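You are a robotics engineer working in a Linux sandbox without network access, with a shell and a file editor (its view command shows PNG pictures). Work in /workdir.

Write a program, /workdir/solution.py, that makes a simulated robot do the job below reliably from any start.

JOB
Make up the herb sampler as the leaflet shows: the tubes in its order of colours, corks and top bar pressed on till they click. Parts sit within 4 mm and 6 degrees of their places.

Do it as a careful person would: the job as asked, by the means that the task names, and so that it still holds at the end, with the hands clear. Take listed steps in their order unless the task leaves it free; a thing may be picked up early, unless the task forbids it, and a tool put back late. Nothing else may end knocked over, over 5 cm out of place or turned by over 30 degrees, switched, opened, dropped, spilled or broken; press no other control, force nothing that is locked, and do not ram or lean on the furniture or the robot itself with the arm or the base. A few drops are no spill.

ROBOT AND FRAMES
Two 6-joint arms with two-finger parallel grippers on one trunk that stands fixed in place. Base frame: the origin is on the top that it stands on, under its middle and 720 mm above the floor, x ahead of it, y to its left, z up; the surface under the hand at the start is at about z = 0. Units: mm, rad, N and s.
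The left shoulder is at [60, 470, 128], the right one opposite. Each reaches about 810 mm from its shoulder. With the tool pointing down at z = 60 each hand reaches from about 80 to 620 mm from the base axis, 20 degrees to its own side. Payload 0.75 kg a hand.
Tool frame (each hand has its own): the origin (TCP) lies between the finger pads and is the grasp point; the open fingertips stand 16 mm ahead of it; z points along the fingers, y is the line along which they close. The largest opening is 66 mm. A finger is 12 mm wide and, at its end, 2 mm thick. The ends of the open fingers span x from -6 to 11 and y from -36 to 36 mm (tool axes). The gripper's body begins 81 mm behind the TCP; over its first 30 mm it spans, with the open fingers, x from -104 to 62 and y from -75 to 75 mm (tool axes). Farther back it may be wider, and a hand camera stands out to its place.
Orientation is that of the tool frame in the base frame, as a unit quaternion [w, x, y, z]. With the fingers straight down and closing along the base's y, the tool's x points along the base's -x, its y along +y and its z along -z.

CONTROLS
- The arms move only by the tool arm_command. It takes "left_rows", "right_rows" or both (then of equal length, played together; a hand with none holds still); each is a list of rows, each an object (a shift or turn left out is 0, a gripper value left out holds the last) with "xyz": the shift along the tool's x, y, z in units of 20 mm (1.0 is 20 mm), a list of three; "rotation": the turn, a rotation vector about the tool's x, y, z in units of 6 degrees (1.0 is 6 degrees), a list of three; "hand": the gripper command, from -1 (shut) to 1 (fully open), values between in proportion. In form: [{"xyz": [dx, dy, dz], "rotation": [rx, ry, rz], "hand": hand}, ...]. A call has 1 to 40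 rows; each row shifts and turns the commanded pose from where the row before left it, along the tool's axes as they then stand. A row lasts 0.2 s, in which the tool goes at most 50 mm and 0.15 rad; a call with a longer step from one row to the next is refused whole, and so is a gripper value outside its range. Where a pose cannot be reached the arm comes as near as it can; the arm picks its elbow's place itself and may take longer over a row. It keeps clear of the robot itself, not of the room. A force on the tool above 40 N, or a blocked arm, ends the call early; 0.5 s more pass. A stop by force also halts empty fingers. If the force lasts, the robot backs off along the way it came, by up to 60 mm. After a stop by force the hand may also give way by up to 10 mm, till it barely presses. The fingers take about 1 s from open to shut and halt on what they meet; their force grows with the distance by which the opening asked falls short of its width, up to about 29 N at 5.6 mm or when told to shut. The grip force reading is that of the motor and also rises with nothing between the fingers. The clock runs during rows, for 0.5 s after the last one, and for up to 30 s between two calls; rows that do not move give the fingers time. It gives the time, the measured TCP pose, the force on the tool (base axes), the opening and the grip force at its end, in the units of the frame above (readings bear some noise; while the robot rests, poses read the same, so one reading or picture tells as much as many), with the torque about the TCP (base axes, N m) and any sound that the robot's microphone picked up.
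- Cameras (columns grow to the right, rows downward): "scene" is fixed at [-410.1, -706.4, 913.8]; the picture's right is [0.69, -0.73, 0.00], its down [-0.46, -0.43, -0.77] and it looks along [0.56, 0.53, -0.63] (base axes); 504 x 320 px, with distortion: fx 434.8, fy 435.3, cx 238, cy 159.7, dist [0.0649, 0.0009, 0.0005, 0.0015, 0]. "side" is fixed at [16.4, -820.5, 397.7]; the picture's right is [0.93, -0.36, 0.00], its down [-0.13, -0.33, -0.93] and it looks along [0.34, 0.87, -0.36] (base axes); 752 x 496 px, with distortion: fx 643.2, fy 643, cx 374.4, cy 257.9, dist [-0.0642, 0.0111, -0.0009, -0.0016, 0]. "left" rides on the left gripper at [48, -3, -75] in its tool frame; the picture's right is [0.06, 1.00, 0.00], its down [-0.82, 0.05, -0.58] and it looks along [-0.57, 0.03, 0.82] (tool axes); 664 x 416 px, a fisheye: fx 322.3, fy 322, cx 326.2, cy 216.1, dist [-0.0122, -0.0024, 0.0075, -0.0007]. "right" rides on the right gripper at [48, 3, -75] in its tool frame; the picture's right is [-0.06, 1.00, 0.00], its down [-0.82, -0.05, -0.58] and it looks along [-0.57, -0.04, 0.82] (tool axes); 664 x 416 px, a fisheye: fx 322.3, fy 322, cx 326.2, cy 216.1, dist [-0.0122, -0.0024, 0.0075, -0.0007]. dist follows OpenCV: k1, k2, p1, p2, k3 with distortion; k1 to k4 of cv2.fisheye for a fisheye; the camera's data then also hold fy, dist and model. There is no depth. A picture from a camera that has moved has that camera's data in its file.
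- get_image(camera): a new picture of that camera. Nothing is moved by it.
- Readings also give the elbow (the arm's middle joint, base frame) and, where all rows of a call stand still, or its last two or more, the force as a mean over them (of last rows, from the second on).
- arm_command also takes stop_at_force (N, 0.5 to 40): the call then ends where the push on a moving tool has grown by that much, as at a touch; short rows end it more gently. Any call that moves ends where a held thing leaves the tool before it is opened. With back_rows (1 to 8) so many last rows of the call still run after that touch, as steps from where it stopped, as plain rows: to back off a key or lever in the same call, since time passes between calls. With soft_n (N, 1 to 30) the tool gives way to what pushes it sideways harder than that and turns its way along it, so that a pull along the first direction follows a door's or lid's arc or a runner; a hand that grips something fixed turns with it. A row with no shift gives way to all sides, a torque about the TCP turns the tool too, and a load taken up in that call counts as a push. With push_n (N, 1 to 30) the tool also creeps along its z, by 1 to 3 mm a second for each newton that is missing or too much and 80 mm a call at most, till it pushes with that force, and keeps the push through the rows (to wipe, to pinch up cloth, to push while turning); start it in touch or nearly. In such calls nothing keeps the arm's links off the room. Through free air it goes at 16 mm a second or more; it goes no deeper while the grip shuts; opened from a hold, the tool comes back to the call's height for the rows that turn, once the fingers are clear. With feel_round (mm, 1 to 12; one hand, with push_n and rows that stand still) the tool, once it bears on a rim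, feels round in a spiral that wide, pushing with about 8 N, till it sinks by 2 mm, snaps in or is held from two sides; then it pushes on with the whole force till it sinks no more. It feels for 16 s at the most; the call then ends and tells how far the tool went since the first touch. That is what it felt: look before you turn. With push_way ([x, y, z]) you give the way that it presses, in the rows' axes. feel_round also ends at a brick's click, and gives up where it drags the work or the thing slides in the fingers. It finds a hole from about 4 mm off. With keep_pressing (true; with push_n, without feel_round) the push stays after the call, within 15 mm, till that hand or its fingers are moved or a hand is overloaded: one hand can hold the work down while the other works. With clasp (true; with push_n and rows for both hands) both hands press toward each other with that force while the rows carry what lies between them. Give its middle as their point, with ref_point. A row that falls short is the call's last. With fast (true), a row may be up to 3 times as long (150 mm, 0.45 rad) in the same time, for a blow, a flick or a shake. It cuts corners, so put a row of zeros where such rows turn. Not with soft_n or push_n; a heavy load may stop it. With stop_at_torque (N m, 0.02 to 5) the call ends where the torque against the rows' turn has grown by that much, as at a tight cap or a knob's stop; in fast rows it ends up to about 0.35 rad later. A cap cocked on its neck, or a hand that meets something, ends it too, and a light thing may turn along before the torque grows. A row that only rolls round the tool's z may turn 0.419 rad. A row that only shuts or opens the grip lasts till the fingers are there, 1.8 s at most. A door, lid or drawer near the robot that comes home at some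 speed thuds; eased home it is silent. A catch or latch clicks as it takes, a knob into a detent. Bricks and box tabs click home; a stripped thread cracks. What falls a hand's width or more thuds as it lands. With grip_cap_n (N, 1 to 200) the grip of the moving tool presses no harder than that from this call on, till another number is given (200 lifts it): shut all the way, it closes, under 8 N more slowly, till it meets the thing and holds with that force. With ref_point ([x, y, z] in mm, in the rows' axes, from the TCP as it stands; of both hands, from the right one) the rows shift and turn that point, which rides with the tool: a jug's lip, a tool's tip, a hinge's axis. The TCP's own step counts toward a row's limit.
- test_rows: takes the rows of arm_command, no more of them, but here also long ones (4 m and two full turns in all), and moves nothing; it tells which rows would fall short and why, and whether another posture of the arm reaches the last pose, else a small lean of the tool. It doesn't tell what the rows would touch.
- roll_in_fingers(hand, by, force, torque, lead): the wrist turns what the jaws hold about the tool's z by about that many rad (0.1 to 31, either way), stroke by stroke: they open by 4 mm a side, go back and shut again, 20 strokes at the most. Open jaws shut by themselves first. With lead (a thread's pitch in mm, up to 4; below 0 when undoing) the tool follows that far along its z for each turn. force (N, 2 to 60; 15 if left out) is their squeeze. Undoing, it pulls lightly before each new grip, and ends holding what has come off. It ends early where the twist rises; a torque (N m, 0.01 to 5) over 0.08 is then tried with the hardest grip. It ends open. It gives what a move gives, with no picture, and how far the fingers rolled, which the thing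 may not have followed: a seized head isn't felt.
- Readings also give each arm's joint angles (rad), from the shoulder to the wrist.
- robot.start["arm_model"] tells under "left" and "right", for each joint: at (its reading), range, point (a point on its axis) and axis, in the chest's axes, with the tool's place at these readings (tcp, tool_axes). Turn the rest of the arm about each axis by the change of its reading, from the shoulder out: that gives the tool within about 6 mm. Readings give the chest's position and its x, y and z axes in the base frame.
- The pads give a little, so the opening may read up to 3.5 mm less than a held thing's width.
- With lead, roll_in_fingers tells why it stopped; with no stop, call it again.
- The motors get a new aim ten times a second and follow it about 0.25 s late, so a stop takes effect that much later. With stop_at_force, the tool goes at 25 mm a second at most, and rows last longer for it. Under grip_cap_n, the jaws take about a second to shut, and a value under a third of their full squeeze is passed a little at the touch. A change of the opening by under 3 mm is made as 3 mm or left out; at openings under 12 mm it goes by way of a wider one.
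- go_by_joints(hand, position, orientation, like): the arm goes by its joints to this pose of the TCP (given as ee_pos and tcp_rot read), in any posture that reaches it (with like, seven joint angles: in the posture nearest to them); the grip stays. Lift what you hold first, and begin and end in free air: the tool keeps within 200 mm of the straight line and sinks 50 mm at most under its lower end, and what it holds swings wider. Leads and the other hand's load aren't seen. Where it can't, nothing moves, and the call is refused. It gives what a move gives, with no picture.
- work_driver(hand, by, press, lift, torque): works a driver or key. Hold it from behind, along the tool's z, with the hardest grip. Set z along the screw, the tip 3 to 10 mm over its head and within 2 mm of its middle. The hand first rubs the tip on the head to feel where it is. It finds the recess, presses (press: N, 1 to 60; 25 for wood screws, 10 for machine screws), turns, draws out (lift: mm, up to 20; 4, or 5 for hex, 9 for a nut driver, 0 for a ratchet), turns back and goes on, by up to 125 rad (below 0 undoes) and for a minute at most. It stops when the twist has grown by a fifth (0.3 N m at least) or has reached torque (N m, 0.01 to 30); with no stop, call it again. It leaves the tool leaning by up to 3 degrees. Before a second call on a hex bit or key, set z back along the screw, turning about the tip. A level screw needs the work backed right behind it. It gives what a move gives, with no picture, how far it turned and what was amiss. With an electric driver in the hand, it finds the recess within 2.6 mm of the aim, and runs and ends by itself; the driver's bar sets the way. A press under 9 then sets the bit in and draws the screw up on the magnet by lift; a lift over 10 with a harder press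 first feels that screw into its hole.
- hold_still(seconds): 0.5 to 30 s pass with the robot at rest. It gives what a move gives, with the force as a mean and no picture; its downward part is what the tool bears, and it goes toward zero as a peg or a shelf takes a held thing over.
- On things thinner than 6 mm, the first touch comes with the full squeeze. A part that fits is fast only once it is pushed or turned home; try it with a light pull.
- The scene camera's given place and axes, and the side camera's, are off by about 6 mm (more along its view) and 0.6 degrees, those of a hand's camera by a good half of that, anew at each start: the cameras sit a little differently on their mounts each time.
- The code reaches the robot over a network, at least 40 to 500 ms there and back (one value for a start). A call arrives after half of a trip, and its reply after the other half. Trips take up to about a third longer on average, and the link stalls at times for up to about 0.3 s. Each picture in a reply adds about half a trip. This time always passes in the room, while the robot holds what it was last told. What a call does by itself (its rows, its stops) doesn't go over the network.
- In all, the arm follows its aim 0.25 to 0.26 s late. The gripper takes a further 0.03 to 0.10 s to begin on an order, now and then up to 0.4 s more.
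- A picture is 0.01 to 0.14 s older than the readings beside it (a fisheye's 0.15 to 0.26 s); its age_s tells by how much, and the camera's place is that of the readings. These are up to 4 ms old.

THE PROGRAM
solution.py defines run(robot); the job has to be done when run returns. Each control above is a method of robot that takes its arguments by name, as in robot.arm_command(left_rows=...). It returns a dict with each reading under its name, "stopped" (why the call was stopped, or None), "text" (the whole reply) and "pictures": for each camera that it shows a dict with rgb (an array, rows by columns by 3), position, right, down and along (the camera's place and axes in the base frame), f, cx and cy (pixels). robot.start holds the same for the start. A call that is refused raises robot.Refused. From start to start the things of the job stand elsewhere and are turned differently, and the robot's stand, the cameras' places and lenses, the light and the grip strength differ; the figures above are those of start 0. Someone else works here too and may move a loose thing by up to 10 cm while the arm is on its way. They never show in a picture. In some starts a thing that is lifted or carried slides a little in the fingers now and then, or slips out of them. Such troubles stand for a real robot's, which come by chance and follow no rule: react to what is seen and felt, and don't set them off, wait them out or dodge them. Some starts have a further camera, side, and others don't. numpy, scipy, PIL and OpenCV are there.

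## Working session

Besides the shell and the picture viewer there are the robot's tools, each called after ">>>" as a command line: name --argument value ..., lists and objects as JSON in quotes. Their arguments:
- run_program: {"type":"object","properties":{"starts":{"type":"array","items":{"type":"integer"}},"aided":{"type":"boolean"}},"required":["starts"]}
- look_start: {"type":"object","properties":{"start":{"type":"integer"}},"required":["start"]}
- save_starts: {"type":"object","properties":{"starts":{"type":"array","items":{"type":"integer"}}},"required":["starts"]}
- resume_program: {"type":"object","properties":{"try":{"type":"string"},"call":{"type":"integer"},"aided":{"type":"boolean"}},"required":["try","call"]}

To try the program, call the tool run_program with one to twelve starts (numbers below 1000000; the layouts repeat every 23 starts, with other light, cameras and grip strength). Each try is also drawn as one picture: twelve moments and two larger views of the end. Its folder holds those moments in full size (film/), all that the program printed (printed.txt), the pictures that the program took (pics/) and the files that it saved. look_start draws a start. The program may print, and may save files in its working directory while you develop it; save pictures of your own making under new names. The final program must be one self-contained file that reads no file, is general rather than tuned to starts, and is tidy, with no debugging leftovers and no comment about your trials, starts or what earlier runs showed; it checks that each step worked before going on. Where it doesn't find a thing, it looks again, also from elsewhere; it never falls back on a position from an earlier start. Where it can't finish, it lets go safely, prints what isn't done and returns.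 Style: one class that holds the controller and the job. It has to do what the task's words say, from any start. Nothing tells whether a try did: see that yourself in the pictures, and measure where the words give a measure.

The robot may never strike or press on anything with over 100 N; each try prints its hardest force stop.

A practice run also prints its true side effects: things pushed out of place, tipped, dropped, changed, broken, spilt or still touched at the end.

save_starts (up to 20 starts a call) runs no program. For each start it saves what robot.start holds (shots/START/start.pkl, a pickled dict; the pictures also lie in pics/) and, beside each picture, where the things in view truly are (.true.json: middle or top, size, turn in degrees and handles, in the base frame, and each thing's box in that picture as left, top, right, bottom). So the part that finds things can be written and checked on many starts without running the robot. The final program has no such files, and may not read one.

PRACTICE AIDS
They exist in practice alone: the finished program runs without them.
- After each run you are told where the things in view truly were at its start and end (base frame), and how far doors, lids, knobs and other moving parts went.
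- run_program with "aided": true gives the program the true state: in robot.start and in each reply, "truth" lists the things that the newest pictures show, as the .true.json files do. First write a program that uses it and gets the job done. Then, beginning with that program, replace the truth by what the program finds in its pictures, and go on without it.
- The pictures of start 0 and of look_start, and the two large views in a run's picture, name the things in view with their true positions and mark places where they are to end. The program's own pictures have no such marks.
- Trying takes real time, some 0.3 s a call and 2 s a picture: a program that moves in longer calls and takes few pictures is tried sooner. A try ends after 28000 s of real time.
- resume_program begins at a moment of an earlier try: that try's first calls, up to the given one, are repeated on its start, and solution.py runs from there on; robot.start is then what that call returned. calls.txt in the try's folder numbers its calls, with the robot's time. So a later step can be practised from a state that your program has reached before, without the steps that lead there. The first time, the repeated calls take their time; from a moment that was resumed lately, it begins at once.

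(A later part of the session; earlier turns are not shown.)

View /tmp/a.png

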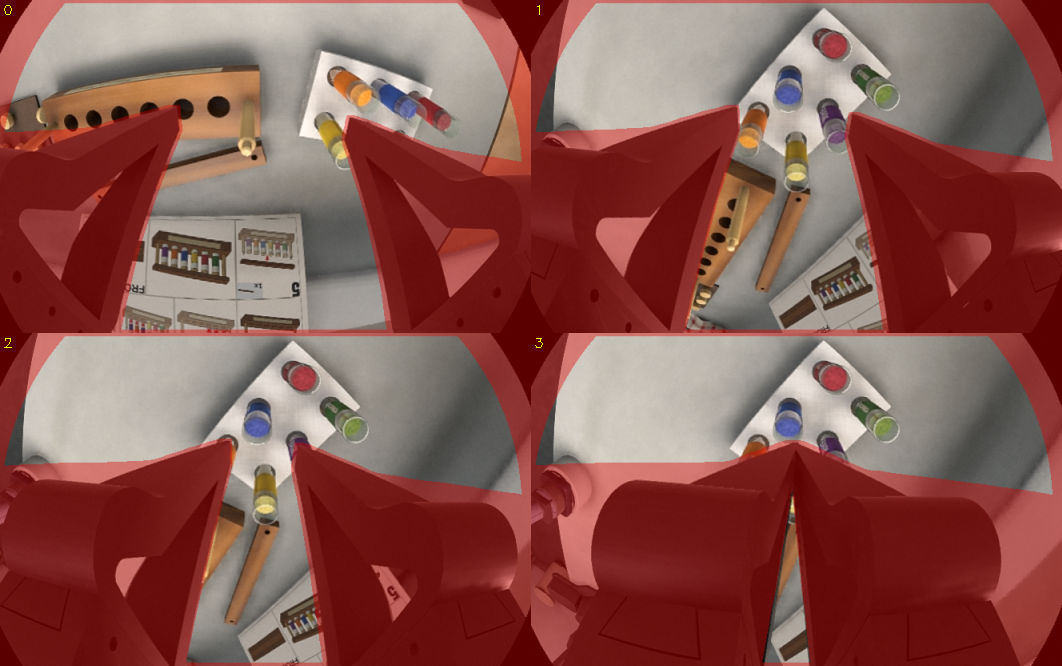

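```bash
cd /workdir; ls -la . dev dev/src runs | head -120
```

```text
.:
total 40
drwxr-xr-x  7 agent agent 4096 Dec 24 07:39 .
drwxr-xr-x 22 root  root  4096 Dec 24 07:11 ..
drwxr-xr-x  3 agent agent 4096 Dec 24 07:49 dev
drwxr-xr-x  2 agent agent 4096 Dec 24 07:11 pics
drwxr-xr-x  9 agent agent 4096 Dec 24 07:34 runs
drwxr-xr-x 28 agent agent 4096 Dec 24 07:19 shots
-rw-r--r--  1 agent agent 8123 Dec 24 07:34 solution.py
drwxr-xr-x  3 agent agent 4096 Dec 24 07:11 start0

dev:
total 112
drwxr-xr-x 3 agent agent  4096 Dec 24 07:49 .
drwxr-xr-x 7 agent agent  4096 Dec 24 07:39 ..
-rw-r--r-- 1 agent agent  1990 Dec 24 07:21 base.py
-rwxr-xr-x 1 agent agent   282 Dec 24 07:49 build.sh
-rw-r--r-- 1 agent agent  1136 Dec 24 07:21 e1.py
-rw-r--r-- 1 agent agent   581 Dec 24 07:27 e2.py
-rw-r--r-- 1 agent agent  1786 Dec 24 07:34 e3.py
-rw-r--r-- 1 agent agent  4347 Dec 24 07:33 geo.py
-rw-r--r-- 1 agent agent   723 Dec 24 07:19 lay.py
-rw-r--r-- 1 agent agent  1024 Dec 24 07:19 mont.py
-rw-r--r-- 1 agent agent 29707 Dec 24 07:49 sol.py
drwxr-xr-x 2 agent agent  4096 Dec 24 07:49 src
-rw-r--r-- 1 agent agent   825 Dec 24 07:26 t1.py
-rw-r--r-- 1 agent agent  3143 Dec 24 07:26 t2.py
-rw-r--r-- 1 agent agent   749 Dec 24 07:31 t3.py
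-rw-r--r-- 1 agent agent  1149 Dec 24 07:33 t4.py
-rw-r--r-- 1 agent agent  1598 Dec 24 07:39 t5.py
-rw-r--r-- 1 agent agent   783 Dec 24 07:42 t6.py
-rw-r--r-- 1 agent agent  3316 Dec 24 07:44 t7.py
-rw-r--r-- 1 agent agent  1412 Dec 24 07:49 t8.py

dev/src:
total 52
drwxr-xr-x 2 agent agent  4096 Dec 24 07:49 .
drwxr-xr-x 3 agent agent  4096 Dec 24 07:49 ..
-rw-r--r-- 1 agent agent   491 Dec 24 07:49 a_head.py
-rw-r--r-- 1 agent agent   524 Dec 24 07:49 b_const.py
-rw-r--r-- 1 agent agent 11782 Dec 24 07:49 c_geom.py
-rw-r--r-- 1 agent agent  7716 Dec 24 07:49 d_ctrl.py
-rw-r--r-- 1 agent agent  9148 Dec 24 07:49 e_see.py
-rw-r--r-- 1 agent agent    46 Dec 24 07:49 z_end.py

runs:
total 36
drwxr-xr-x 9 agent agent 4096 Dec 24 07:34 .
drwxr-xr-x 7 agent agent 4096 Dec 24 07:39 ..
drwxr-xr-x 3 agent agent 4096 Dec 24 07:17 002_start1
drwxr-xr-x 4 agent agent 4096 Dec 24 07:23 004_start3
drwxr-xr-x 4 agent agent 4096 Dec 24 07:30 005_start3
drwxr-xr-x 4 agent agent 4096 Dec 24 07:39 006_start13
drwxr-xr-x 4 agent agent 4096 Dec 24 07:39 006_start3
drwxr-xr-x 4 agent agent 4096 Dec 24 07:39 006_start5
drwxr-xr-x 4 agent agent 4096 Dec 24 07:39 006_start7
```

```bash
cd /workdir/dev; cat src/a_head.py src/b_const.py src/c_geom.py
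```

```text
"""Makes up the herb sampler: six tubes in the leaflet's order, six corks, the top bar.

The hand cameras do all the measuring. Outlines of the known parts are fitted to the edges in
their pictures, and every sighting of the stand also calibrates the arm that took it.
Lengths are in mm and angles in rad; a pose is a 4 x 4 matrix in the base frame.
"""
from types import SimpleNamespace

import cv2
import numpy as np
from scipy import ndimage
from scipy.spatial.transform import Rotation

STAND_HALF = (152.0, 40.0)
STAND_TOP = 36.0
HOLE_RADIUS = 12.85
HOLES = 42.0 * (np.arange(6) - 2.5)
POST_X, POST_RADIUS, POST_TOP = 139.0, 7.0, 132.0
PEG_RADIUS, PEG_TOP = 3.9, 146.0

JOINTS = [0, 1, 3, 4, 5, 6]
WRIST_REACH = 596.0
FULL_OPENING = 66.0
FINGER_EDGES = (((12.6, 10.6, -4.2), (8.4, 2.4, 15.8), 14),
                ((8.4, 0.0, 15.8), (-1.2, 0.0, 15.8), 6),
                ((-1.2, 0.0, 15.8), (-16.0, 4.1, -24.2), 20))
UP = np.array([0.0, 0.0, 1.0])


class Trouble(Exception):
    """A step did not work."""


# ---------------------------------------------------------------- poses

def unit(v):
    return v / (np.linalg.norm(v, axis=-1, keepdims=True) + 1e-12)


def turn(vector):
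    return cv2.Rodrigues(np.array(vector, float))[0]


def make_pose(position=(0, 0, 0), rotation=np.eye(3)):
    pose = np.eye(4)
    pose[:3, :3], pose[:3, 3] = rotation, position
    return pose


def level_pose(x, y, z, yaw=0.0):
    return make_pose((x, y, z), turn(yaw * UP))


def inverse(pose):
    return make_pose(-pose[:3, :3].T @ pose[:3, 3], pose[:3, :3].T)


def apply(pose, points):
    return np.asarray(points, float) @ pose[:3, :3].T + pose[:3, 3]


def nudge(pose, step):
    """The pose shifted by step[:3] and turned about its origin by step[3:], in outer axes."""
    return make_pose(pose[:3, 3] + step[:3], turn(step[3:]) @ pose[:3, :3])


def shifted(pose, shift):
    return make_pose(pose[:3, 3] + shift, pose[:3, :3])


def gap(to, start):
    """The step with which nudge takes one pose to another."""
    rotation = Rotation.from_matrix(to[:3, :3] @ start[:3, :3].T).as_rotvec()
    return np.r_[to[:3, 3] - start[:3, 3], rotation]


def heading(vector):
    return float(np.arctan2(vector[1], vector[0]))


def direction(angle):
    return np.array([np.cos(angle), np.sin(angle), 0.0])


def wrapped(angle):
    return (angle + np.pi) % (2 * np.pi) - np.pi


def tool_axes(facing, lean=0.0, roll=0.0):
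    """Fingers down, the camera looking toward `facing`, the fingertips leant that way by `lean`."""
    flip = np.diag([-1.0, 1.0, -1.0])
    return turn(facing * UP) @ turn((roll, 0, 0)) @ turn((0, -lean, 0)) @ flip


def spread(*sigmas):
    return np.diag(np.square(np.array(sigmas, float)))


# ---------------------------------------------------------------- arm kinematics

def forward(arm, q):
    """The tool's pose at these joint angles, and its Jacobian."""
    rotation, offset, axes, points = np.eye(3), np.zeros(3), [], []
    for axis, point, angle in zip(arm.axes, arm.points, q - arm.at):
        axes.append(rotation @ axis)
        points.append(rotation @ point + offset)
        rotation = rotation @ turn(axis * angle)
        offset = points[-1] - rotation @ point
    pose = make_pose(offset, rotation) @ arm.tool
    return pose, np.c_[np.cross(axes, pose[:3, 3] - points), axes].T


def stretch(arm, pose):
    """How far the wrist is from the shoulder."""
    return np.linalg.norm(apply(pose, arm.wrist) - arm.points[1])


def solve_joints(arm, pose, q):
    """The joint angles next to q that give this pose, or None."""
    q = np.array(q, float)
    for _ in range(40):
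        here, jacobian = forward(arm, q)
        step = np.linalg.lstsq(jacobian, gap(pose, here), rcond=None)[0]
        q += step / max(1.0, abs(step).max() / 0.3)
        if abs(step).max() < 2e-3:
            return q
    return None


def friction_band(arm, pose):
    """Middle and half width of the lead that each joint's aim needs before the joint slides."""
    radius = np.linalg.norm(apply(pose, 0.7 * arm.wrist)[:2] - arm.points[1][:2])
    middle = np.array([0.0, -0.048 * radius, -5.5, 0.0, 1.0, 0.0])
    half = np.array([3.0, 7.0 + 0.019 * radius, 6.5, 2.5, 4.0, 3.0])
    return middle / 1000, half / 1000


# ---------------------------------------------------------------- pictures

def project(lens, points):
    """Pixels of points in a fisheye camera's frame."""
    radius = np.hypot(points[..., 0], points[..., 1]) + 1e-9
    angle = np.arctan2(radius, points[..., 2])
    scale = angle * np.polyval(lens.bend, angle * angle) / radius
    return lens.centre + lens.focal * points[..., :2] * scale[..., None]


def pixels_of(view, points):
    return project(view.lens, apply(inverse(view.pose), points))


def rays_of(view, pixels):
    """Unit directions, in the base frame, in which these pixels look."""
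    flat = (np.atleast_2d(pixels) - view.lens.centre) / view.lens.focal
    angle = bent = np.linalg.norm(flat, axis=1)
    for _ in range(6):
        angle = bent / np.polyval(view.lens.bend, angle * angle)
    return np.c_[np.sin(angle)[:, None] * unit(flat), np.cos(angle)] @ view.pose[:3, :3].T


def on_level(view, pixels, z):
    rays, eye = rays_of(view, pixels), view.pose[:3, 3]
    return eye + rays * ((z - eye[2]) / np.minimum(rays[:, 2], -1e-3))[:, None]


def sample(image, pixels):
    grid = pixels.reshape(len(pixels), -1, 2).astype(np.float32)
    values = cv2.remap(image, grid, None, cv2.INTER_LINEAR)
    return values.reshape(pixels.shape[:-1] + image.shape[2:])


def top_view(view, z, corner, size, cell):
    """Grid points on the level z and the pixels that show them."""
    x, y = np.meshgrid(*(c + np.arange(0, s, cell) for c, s in zip(corner, size)), indexing="ij")
    points = np.dstack([x, y, np.full_like(x, z, dtype=float)])
    return points, pixels_of(view, points)


def behind(points, eye, rods):
    """Which points are hidden from the eye by one of the rods (end, end, radius)."""
    hidden, sight = np.zeros(len(points), bool), points - eye
    for start, end, radius in rods:
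        axis, offset = end - start, start - eye
        along = np.full(len(points), 0.5)
        for _ in range(4):
            part = ((offset + along[:, None] * axis) * sight).sum(1) / (sight * sight).sum(1)
            nearest = np.clip(part, 0, 1)[:, None] * sight - offset
            along = np.clip(nearest @ axis / (axis @ axis), 0, 1)
        hidden |= np.linalg.norm(nearest - along[:, None] * axis, axis=1) < radius
    return hidden


# ---------------------------------------------------------------- outlines
# An outline is an array of rows (point, tangent) in the frame of its part, as seen from `eye`.

def line(start, end, count):
    start, end = np.array(start, float), np.array(end, float)
    steps = (np.arange(count)[:, None] + 0.5) / count
    return np.c_[start + steps * (end - start), np.tile(unit(end - start), (count, 1))]


def ring(centre, radius, count):
    angles = 2 * np.pi * np.arange(count) / count
    cos, sin, zero = np.cos(angles), np.sin(angles), np.zeros(count)
    return np.c_[centre + radius * np.c_[cos, sin, zero], -sin, cos, zero]


def flanks(eye, x, low, high, count):
    """The two sides of an upright cone at (x, 0); low and high are each (z, radius)."""
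    to_eye = eye[:2] - (x, 0)
    radius = low[1] + (high[1] - low[1]) * (eye[2] - low[0]) / (high[0] - low[0])
    if np.linalg.norm(to_eye) < 1.15 * abs(radius):
        return np.zeros((0, 6))
    half = np.arccos(radius / np.linalg.norm(to_eye))
    sides = [direction(heading(to_eye) + sign * half) for sign in (1, -1)]
    return np.vstack([line((x, 0, low[0]) + low[1] * side, (x, 0, high[0]) + high[1] * side, count)
                      for side in sides])


def box_outline(eye, half, bottom, top, spacing):
    corners = np.array([(1, -1), (1, 1), (-1, 1), (-1, -1), (1, -1)]) * half
    edges = []
    for start, end in zip(corners, corners[1:]):
        count = max(4, int(np.linalg.norm(end - start) / spacing))
        edges.append(line((*start, top), (*end, top), count))
        middle = (start + end) / 2
        if unit(middle) @ unit(eye - (*middle, top))[:2] > 0.3:
            edges.append(line((*start, bottom), (*end, bottom), count // 2))
    return np.vstack(edges)


def stand_outline(eye):
    parts = [box_outline(eye, STAND_HALF, 0, STAND_TOP, 7)]
    parts += [ring((x, 0, STAND_TOP), HOLE_RADIUS, 20) for x in HOLES]
    for x in (-POST_X, POST_X):
        parts.append(flanks(eye, x, (STAND_TOP + 6, POST_RADIUS), (POST_TOP - 4, POST_RADIUS), 12))
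        parts.append(flanks(eye, x, (POST_TOP + 5, PEG_RADIUS), (PEG_TOP - 2, PEG_RADIUS), 3))
    return np.vstack(parts)


def finger_outline(opening):
    edges = []
    for side in (1, -1):
        for *ends, count in FINGER_EDGES:
            start, end = ((np.array(ends) + (0, opening / 2, 0)) * (1, side, 1))[::side]
            edges.append(line(start + 0.1 * (end - start), end - 0.1 * (end - start), count))
    return np.vstack(edges)


def in_picture(view, pose, outline):
    """The outline's points in the camera's frame, their pixels and the normals there."""
    to_camera = inverse(view.pose) @ pose
    points = apply(to_camera, outline[:, :3])
    pixels = project(view.lens, points)
    along = unit(project(view.lens, points + 0.1 * outline[:, 3:] @ to_camera[:3, :3].T) - pixels)
    return points, pixels, along[:, ::-1] * (1, -1)


def find_edges(view, pixels, normals, width):
    """Along each normal, the offset of the most likely edge and whether there is one."""
    offsets = np.arange(-width - 1, width + 1.01, 0.5)
    spots = pixels[:, None] + offsets[:, None] * normals[:, None]
    along = (normals[:, ::-1] * (1, -1))[:, None]
    profile = sum(sample(view.smooth, spots + k * along) for k in (-1, 0, 1)) / 3
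    slope = np.linalg.norm(profile[:, 2:] - profile[:, :-2], axis=2)
    before, at, after = slope[:, :-2], slope[:, 1:-1], slope[:, 2:]
    offsets = offsets[2:-2]
    peaks = (at >= before) & (at >= after) & (at > view.grain)
    merit = np.sqrt(at) * peaks * np.exp(-0.5 * (offsets / (0.9 * width)) ** 2)
    best = np.arange(len(pixels)), merit.argmax(1)
    curve = np.minimum(before[best] - 2 * at[best] + after[best], -1e-9)
    return offsets[best[1]] + 0.25 * (before[best] - after[best]) / curve, merit[best] > 0


def fit(view, shape, guess, prior, widths, rods=(), start=None, noise=1.0):
    """Fits a part's outline to a picture. The prior is the covariance of the step from `guess`."""
    pose, stiffness = guess if start is None else start, np.linalg.inv(prior)
    eye, axes = view.pose[:3, 3], view.pose[:3, :3]
    result = SimpleNamespace(pose=guess, doubt=prior, hits=0, share=0.0)
    for width in widths:
        outline = shape(apply(inverse(pose), eye))
        _, pixels, normals = in_picture(view, pose, outline)
        seen = sample(view.clear, pixels) > 0.9
        seen &= ~behind(apply(pose, outline[:, :3]), eye, rods)
        if seen.sum() < 8:
            return result
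        outline, pixels, normals = outline[seen], pixels[seen], normals[seen]
        offsets, found = find_edges(view, pixels, normals, width)
        edges = pixels + offsets[:, None] * normals
        for _ in range(3):
            points, pixels, _ = in_picture(view, pose, outline)
            misses = ((edges - pixels) * normals).sum(1)
            moved = project(view.lens, points + 0.01 * axes[:, None]) - pixels
            slopes = (moved * normals).sum(2).T / 0.01
            slopes = np.c_[slopes, np.cross(outline[:, :3] @ pose[:3, :3].T, slopes)]
            weights = found / (1 + (misses / max(0.5, width / 4)) ** 2) / noise ** 2
            doubt = np.linalg.inv(slopes.T * weights @ slopes + stiffness)
            pose = nudge(pose, doubt @ (slopes.T * weights @ misses - stiffness @ gap(pose, guess)))
    hits = int((found & (abs(misses) < 0.9)).sum())
    return SimpleNamespace(pose=pose, doubt=doubt, hits=hits, share=hits / len(found))


def best_placing(evidence, patches, yaws, cell):
    """Where on a top view a pattern of patches (x, y, half sizes, weight) collects most evidence."""
    reach = int(max(np.hypot(abs(x) + a, abs(y) + b) for x, y, a, b, _ in patches) / cell) + 1
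    grid = cell * np.mgrid[-reach:reach + 1, -reach:reach + 1]
    best = (-np.inf,)
    for yaw in yaws:
        u, v = np.tensordot(turn(-yaw * UP)[:2, :2], grid, 1)
        pattern = np.zeros(u.shape, np.float32)
        for x, y, a, b, weight in patches:
            pattern[(abs(u - x) <= a) & (abs(v - y) <= b)] = weight
        score = cv2.filter2D(evidence, -1, pattern, borderType=cv2.BORDER_CONSTANT)
        index = np.unravel_index(score.argmax(), score.shape)
        best = max(best, (score[index] / abs(pattern).sum(), index, yaw))
    return best
```

```bash
cd /workdir/dev; cat src/d_ctrl.py src/e_see.py src/z_end.py; cat build.sh
```

```text
class HerbSampler:
    """The controller of both arms, what they have seen, and the job."""

    def __init__(self, robot):
        self.robot = robot
        self.reading = robot.start
        self.left, self.right = self.make_arm("left", 1, 0), self.make_arm("right", -1, 12)
        # Per arm six joint offsets and six of the camera's mount; then the stand's x, y and yaw.
        self.state = np.zeros(27)
        self.state[[2, 14]] = 0.014
        per_arm = [0.012, 0.008, 0.01, 0.025, 0.025, 0.05, 3, 3, 5, 0.005, 0.005, 0.005]
        self.doubt = spread(*per_arm, *per_arm, 100, 100, 1)
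        self.random = np.random.default_rng(0)
        self.slots = [None] * 6

    # ------------------------------------------------------------ moving

    def make_arm(self, name, side, first):
        start = self.robot.start
        model, chest = start["arm_model"][name], np.array(start["chest position"], float)
        axes = Rotation.from_matrix(np.transpose(model["tool_axes"])).as_matrix()
        arm = SimpleNamespace(
            name=name, side=side, offsets=slice(first, first + 6),
            mounting=slice(first + 6, first + 12), at=np.array(model["at"])[JOINTS],
            limits=np.array(model["range"])[JOINTS].T, axes=unit(np.array(model["axis"])[JOINTS]),
            points=np.array(model["point"])[JOINTS] + chest,
            tool=make_pose(chest + model["tcp"], axes), aim=None, trim=np.zeros((2, 6)),
            mounts=[], grey=None, load=None)
        arm.wrist = apply(inverse(arm.tool), arm.points[4])
        return arm

    def read_pose(self, arm):
        w, *xyz = self.reading[arm.name + "_tcp_rot"]
        return make_pose(self.reading[arm.name + "_ee_pos"], Rotation.from_quat([*xyz, w]).as_matrix())

    def opening(self, arm):
        return self.reading[arm.name + "_opening"]

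    def joints(self, arm):
        """The true joint angles: those of the read pose plus the calibrated offsets."""
        coarse = np.array(self.reading[arm.name + "_joint angles"])[JOINTS]
        fine = solve_joints(arm, self.read_pose(arm), coarse)
        return (coarse if fine is None else fine) + self.state[arm.offsets]

    def pose(self, arm):
        return forward(arm, self.joints(arm))[0]

    def follow(self, arm, poses, q):
        """Joint angles along a chain of poses, or None where the arm cannot follow it."""
        chain = []
        for pose in poses:
            q = solve_joints(arm, pose, q) if stretch(arm, pose) < WRIST_REACH + 4 else None
            if q is None or (q < arm.limits[0] + 0.08).any() or (q > arm.limits[1] - 0.08).any():
                return None
            chain.append(q)
        return chain

    def legs(self, arm, start, goals):
        """(pose, step) for each straight leg; a turn about the vertical goes the wrist's way."""
        legs = []
        for goal in goals:
            turns = [wrapped(heading(pose[:3, 1]) - np.pi / 2
                             - heading(pose[:3, 3] - arm.points[1])) for pose in (start, goal)]
            swing = heading(goal[:3, 3] - arm.points[1]) - heading(start[:3, 3] - arm.points[1])
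            yaw = turns[1] - turns[0] + wrapped(swing)
            rest = gap(make_pose(goal[:3, 3], turn(-yaw * UP) @ goal[:3, :3]), start)
            legs.append((start, rest, yaw))
            start = goal
        return legs

    def trace(self, arm, start, goals, speed, ease=True):
        """One pose for each row of a move through the goals, at `speed` mm a row at the most."""
        legs = self.legs(arm, start, goals)
        lengths = [max(np.linalg.norm(step[:3]) / speed,
                       (np.linalg.norm(step[3:]) + abs(yaw)) / min(0.125, speed / 120), 1e-3)
                   for _, step, yaw in legs]
        marks = np.r_[0, np.cumsum(lengths)]
        count = int(np.ceil(marks[-1] + (2.2 if ease else 0)))
        rows = np.arange(count)
        paces = np.minimum(1, np.minimum((rows + 1) / 2, 0.15 * 2.4 ** (count - 1.0 - rows)))
        paces = paces if ease else np.ones(count)
        poses = []
        for mark in np.cumsum(paces) / paces.sum() * marks[-1]:
            index = min(np.searchsorted(marks, mark), len(legs)) - 1
            (origin, step, yaw), part = legs[index], (mark - marks[index]) / lengths[index]
            poses.append(nudge(nudge(origin, part * step), np.r_[0, 0, 0, 0, 0, part * yaw]))
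        return poses

    def anchor(self, arm):
        """Makes the arm's aim known again, by ordering it to where it is."""
        here = self.read_pose(arm)
        middle, _ = friction_band(arm, here)
        aim = forward(arm, self.joints(arm) - self.state[arm.offsets] + middle)[0]
        *xyz, w = Rotation.from_matrix(aim[:3, :3]).as_quat()
        self.reading = self.robot.go_by_joints(
            hand=arm.name, position=aim[:3, 3].tolist(), orientation=[float(v) for v in (w, *xyz)],
            like=self.reading[arm.name + "_joint angles"])
        arm.aim = aim

    def send(self, arm, aims, opening=None, **options):
        """Plays a chain of aims as rows; returns why it was stopped, if it was."""
        rows = []
        for aim in aims:
            step = gap(aim, arm.aim)
            parts = int(max(np.linalg.norm(step[:3]) / 49, np.linalg.norm(step[3:]) / 0.149)) + 1
            for _ in range(parts):
                local = step.reshape(2, 3) @ arm.aim[:3, :3] / parts
                rows.append({"xyz": (local[0] / 20).tolist(),
                             "rotation": (np.degrees(local[1]) / 6).tolist()})
                arm.aim = nudge(arm.aim, step / parts)
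        if opening is not None:
            rows[0]["hand"] = 2 * opening / FULL_OPENING - 1
        for first in range(0, len(rows), 40):
            self.reading = self.robot.arm_command(
                **{arm.name + "_rows": rows[first:first + 40]}, **options)
            if self.reading["stopped"]:
                return self.reading["stopped"]
        return None

    def move(self, arm, *goals, speed=36.0, opening=None, free=True):
        """Goes through the goals in straight lines, each joint's aim led across its friction band."""
        first = self.joints(arm)
        poses = self.trace(arm, self.pose(arm), goals, speed)
        chain = self.follow(arm, poses, first)
        if chain is None:
            raise Trouble(f"the {arm.name} arm does not reach {goals[-1][:3, 3].round()}")
        aims, way, turning_point = [], np.zeros(6), first
        for pose, q in zip(poses, chain):
            way = np.where(abs(q - turning_point) > 6e-4, np.sign(q - turning_point), way)
            turning_point = np.where(way * (q - turning_point) > 0, q, turning_point)
            middle, half = friction_band(arm, pose)
            lead = way * half + np.where(way > 0, arm.trim[1], np.where(way < 0, arm.trim[0], 0))
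            aims.append(forward(arm, q - self.state[arm.offsets] + middle + lead)[0])
        rest = forward(arm, q - self.state[arm.offsets] + middle + arm.trim.mean(0))[0]
        stopped = self.send(arm, aims + [aims[-1], rest], opening)
        if stopped:
            raise Trouble(f"the {arm.name} arm was stopped: {stopped}")
        if free:
            miss = np.clip(q - self.joints(arm), -0.006, 0.006)
            arm.trim = np.clip(arm.trim + 0.3 * miss * [way < 0, way > 0], -0.012, 0.012)

    def move_exactly(self, arm, goal, speed=12.0, within=0.7):
        for _ in range(4):
            miss = gap(goal, self.pose(arm))
            if np.hypot(*miss[:2]) < within and abs(miss[2]) < 2 * within and abs(miss[3:]).max() < 0.012:
                return
            self.move(arm, goal, speed=speed)

    def set_opening(self, arm, opening, **options):
        self.send(arm, [arm.aim], opening, **options)

    # ------------------------------------------------------------ seeing

    def mount(self, arm):
        given = arm.mounts[0]
        given = nudge(given, np.mean([gap(other, given) for other in arm.mounts], axis=0))
        step = self.state[arm.mounting].reshape(2, 3) @ given[:3, :3].T
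        return nudge(given, step.ravel())

    def look(self, arm):
        """A picture from the arm's camera, taken at rest."""
        for _ in range(3):
            picture = self.robot.get_image(camera=arm.name)["pictures"][arm.name]
            axes = Rotation.from_matrix(np.c_[picture["right"], picture["down"], picture["along"]])
            mount = inverse(self.read_pose(arm)) @ make_pose(picture["position"], axes.as_matrix())
            drift = gap(mount, arm.mounts[-1]) if arm.mounts else np.zeros(6)
            if np.linalg.norm(drift[:3]) < 1.5 and np.linalg.norm(drift[3:]) < 0.005:
                break
            self.reading = self.robot.hold_still(seconds=0.5)
        arm.mounts = arm.mounts[:5] + [mount]
        return self.make_view(arm, picture)

    def make_view(self, arm, picture):
        lens = SimpleNamespace(centre=np.array([picture["cx"], picture["cy"]]),
                               focal=np.array([picture["f"], picture["fy"]]),
                               bend=np.r_[picture["dist"][3::-1], 1.0])
        rgb = np.asarray(picture["rgb"], np.float32)
        view = SimpleNamespace(arm=arm, lens=lens, q=self.joints(arm) - self.state[arm.offsets],
                               opening=self.opening(arm), rgb=rgb)
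        view.smooth = cv2.GaussianBlur(np.sqrt(rgb / 255), (0, 0), 0.7)
        view.grain = max(0.008, 3.0 * float(np.median(abs(np.diff(view.smooth, axis=1)))))
        self.place(view)
        self.mask_fingers(view)
        logs = np.log(cv2.GaussianBlur(rgb, (0, 0), 1.0) + 6)
        tones = np.dstack([logs[..., 0] - logs[..., 1], logs[..., 1] - logs[..., 2], logs.mean(2)])
        spots = tones[::3, ::3][view.clear[::3, ::3] > 0]
        spots = spots[spots[:, 2] > np.percentile(spots[:, 2], 30)]
        grey = np.zeros(3) if arm.grey is None else arm.grey
        for radius in (0.3, 0.2, 0.1, 0.06) if arm.grey is None else (0.08, 0.06):
            near = spots[np.linalg.norm(spots[:, :2] - grey[:2], axis=1) < radius]
            grey = np.median(near, axis=0) if len(near) > 200 else grey
        arm.grey = grey if arm.grey is None else arm.grey
        view.red, view.yellow, view.light = (tones - grey).astype(np.float32).transpose(2, 0, 1)
        return view

    def place(self, view):
        """Sets where the picture was taken from, by the present calibration."""
        view.tool, view.jacobian = forward(view.arm, view.q + self.state[view.arm.offsets])
        view.pose = view.tool @ self.mount(view.arm)

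    def mask_fingers(self, view):
        height, width = view.rgb.shape[:2]
        rows, columns = np.mgrid[:height, :width]
        clear = np.hypot(columns - view.lens.centre[0], rows - view.lens.centre[1]) < 1.02 * view.lens.focal[0]
        clear = clear.astype(np.float32)
        border = [(-40, 11, -72), (-16, 4.1, -24.2), (-1.2, 0, 15.8), (8.4, 0, 15.8), (8.4, 2.4, 15.8),
                  (15, 16, -17), (21, 20, -30), (22, 60, -32), (22, 200, -32)]
        for side in (1, -1):
            corners = (np.array(border) + (0, view.opening / 2, 0)) * (1, side, 1)
            points = np.vstack([line(a, b, 8)[:, :3] for a, b in zip(corners, corners[1:])])
            pixels = pixels_of(view, apply(view.tool, points))
            pixels = np.vstack([pixels, (pixels[-1, 0], 2 * height), (pixels[0, 0], 2 * height)])
            cv2.fillPoly(clear, [pixels.round().astype(np.int32)], 0)
        clear[[0, -1]] = clear[:, [0, -1]] = 0
        view.clear = cv2.erode(clear, np.ones((7, 7), np.uint8))

    def learn(self, view, guess, found, link, extra):
        """Updates the calibration from a fit whose step from `guess` is link @ state + noise."""
        prior = link @ self.doubt @ link.T + extra
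        gain = self.doubt @ link.T @ np.linalg.inv(prior)
        self.state = self.state + gain @ gap(found.pose, guess)
        self.place(view)
        return self.doubt - gain @ (prior - found.doubt) @ gain.T

    def link(self, view, guess, rides=False):
        """How a thing at `guess` would seem to move for an error in each calibrated value."""
        def lever(origin):
            arm = np.cross(np.eye(3), guess[:3, 3] - origin).T
            return np.block([[np.eye(3), arm], [np.zeros((3, 3)), np.eye(3)]])

        link = np.zeros((6, len(self.state)))
        link[:, view.arm.mounting] = -lever(view.pose[:3, 3]) @ np.kron(np.eye(2), view.pose[:3, :3])
        if not rides:
            link[:, view.arm.offsets] = -lever(view.tool[:3, 3]) @ view.jacobian
        return link

    def calibrate_mount(self, view):
        """Finds how the camera sits on the hand, from the outline of the fingers."""
        outline = finger_outline(view.opening)
        points, _, normals = in_picture(view, view.tool, outline)
        shifts = np.mgrid[-9:10:1.5, -9:10:1.5, -16:17:2].reshape(3, -1).T
        pixels, grey = project(view.lens, points - shifts[:, None]), view.smooth.sum(2)
        contrast = sample(grey, pixels - 3 * normals) - sample(grey, pixels + 3 * normals)
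        shift = shifts[np.clip(contrast, -0.4, 0.4).sum(1).argmax()]
        whole = SimpleNamespace(**{**vars(view), "clear": np.ones_like(view.clear)})
        link, extra = self.link(view, view.tool, rides=True), spread(0.3, 0.1, 0.3, 0.002, 0.002, 0.002)
        found = fit(whole, lambda eye: outline, view.tool, link @ self.doubt @ link.T + extra,
                    (4, 3, 2), start=shifted(view.tool, -view.pose[:3, :3] @ shift), noise=0.7)
        if found.share > 0.7:
            self.doubt = self.learn(view, view.tool, found, link, extra)
            self.mask_fingers(view)
        return found.share > 0.7

    def stand(self):
        """The stand's pose; its x points to the robot's left."""
        return level_pose(*self.state[24:26], 0, self.state[26])

    def rods(self, arm):
        """Tubes that may hide parts of the stand from this arm's camera."""
        rods = [(*apply(self.stand(), [(x, 0, STAND_TOP + 8), (x, 0, 122)]), 14.5)
                for x, tube in zip(HOLES, self.slots) if tube]
        if arm.load:
            rods.append((*apply(self.pose(arm) @ arm.load.pose, arm.load.ends), arm.load.radius))
        return rods

    def track_stand(self, view, tries=1):
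        """Fits the stand near where it is believed to be and learns from it; its pose, or None."""
        extra = spread(0.5, 0.5, 0.7, 0.0025, 0.0025, 0.002)
        self.doubt[24:, 24:] += spread(0.3, 0.3, 0.001)
        for final in (False, True):
            guess = self.stand()
            link = self.link(view, guess)
            link[[0, 1, 5], 24:] = np.eye(3)
            prior, rods = link @ self.doubt @ link.T + extra, self.rods(view.arm)
            found = fit(view, stand_outline, guess, prior, (4, 3, 2), rods, noise=1.5)
            for attempt in range(0 if final else tries):
                if found.share > 0.8:
                    break
                step = self.random.multivariate_normal(np.zeros(6), spread(6, 6, 5, 0.03, 0.03, 0.02))
                other = fit(view, stand_outline, guess, prior, (14, 10, 7, 4, 3, 2), rods,
                            nudge(guess, step * (attempt > 0)), noise=1.5)
                found = other if other.hits > found.hits else found
            if found.share < 0.62 or found.hits < 40:
                return None
            if not final and np.linalg.norm(gap(found.pose, guess) * [1, 1, 1, 150, 150, 150]) > 4:
                self.learn(view, guess, found, link, extra)
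                continue
            relative = inverse(view.pose) @ found.pose
            self.doubt = self.learn(view, guess, found, link, extra)
            return view.pose @ relative

    def teak(self, view):
        """+1 where the picture shows the colour of teak, -1 where it does not, 0 where hidden."""
        teak = (view.red > 0.2) & (view.yellow > 0.15) & (view.yellow < 0.75) & (view.light > -0.95)
        return (2 * teak.astype(np.float32) - 1) * view.clear

    def find_stand(self, view):
        """Searches the whole picture for the stand; its pose, or None."""
        points, pixels = top_view(view, STAND_TOP, (100, -360), (480, 780), 4)
        (length, width), rim = STAND_HALF, 14
        patches = [(0, 0, length + rim, width + rim, -0.7), (0, 0, length, width, 1), (0, 0, 120, 10, 0)]
        score, index, yaw = best_placing(sample(self.teak(view), pixels), patches,
                                         np.radians(np.arange(0, 180, 3)), 4)
        if score < 0.25:
            return None
        before = self.state.copy(), self.doubt.copy()
        self.state[24:] = *points[index][:2], yaw
        self.doubt[24:], self.doubt[:, 24:] = 0, 0
        self.doubt[24:, 24:] = spread(40, 40, 0.2)
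        found = self.track_stand(view, tries=25)
        if found is None:
            self.state, self.doubt = before
            self.place(view)
        return found


def run(robot):
    HerbSampler(robot).run()
#!/bin/bash
# build.sh [experiment.py]: sol.py = the clean program; solution.py = sol.py + debug + experiment
cd /workdir/dev; cat src/*.py > sol.py
if [ -n "$1" ]; then cat sol.py debug.py $1 > ../solution.py; else cp sol.py ../solution.py; fi
python3 -m py_compile ../solution.py
```

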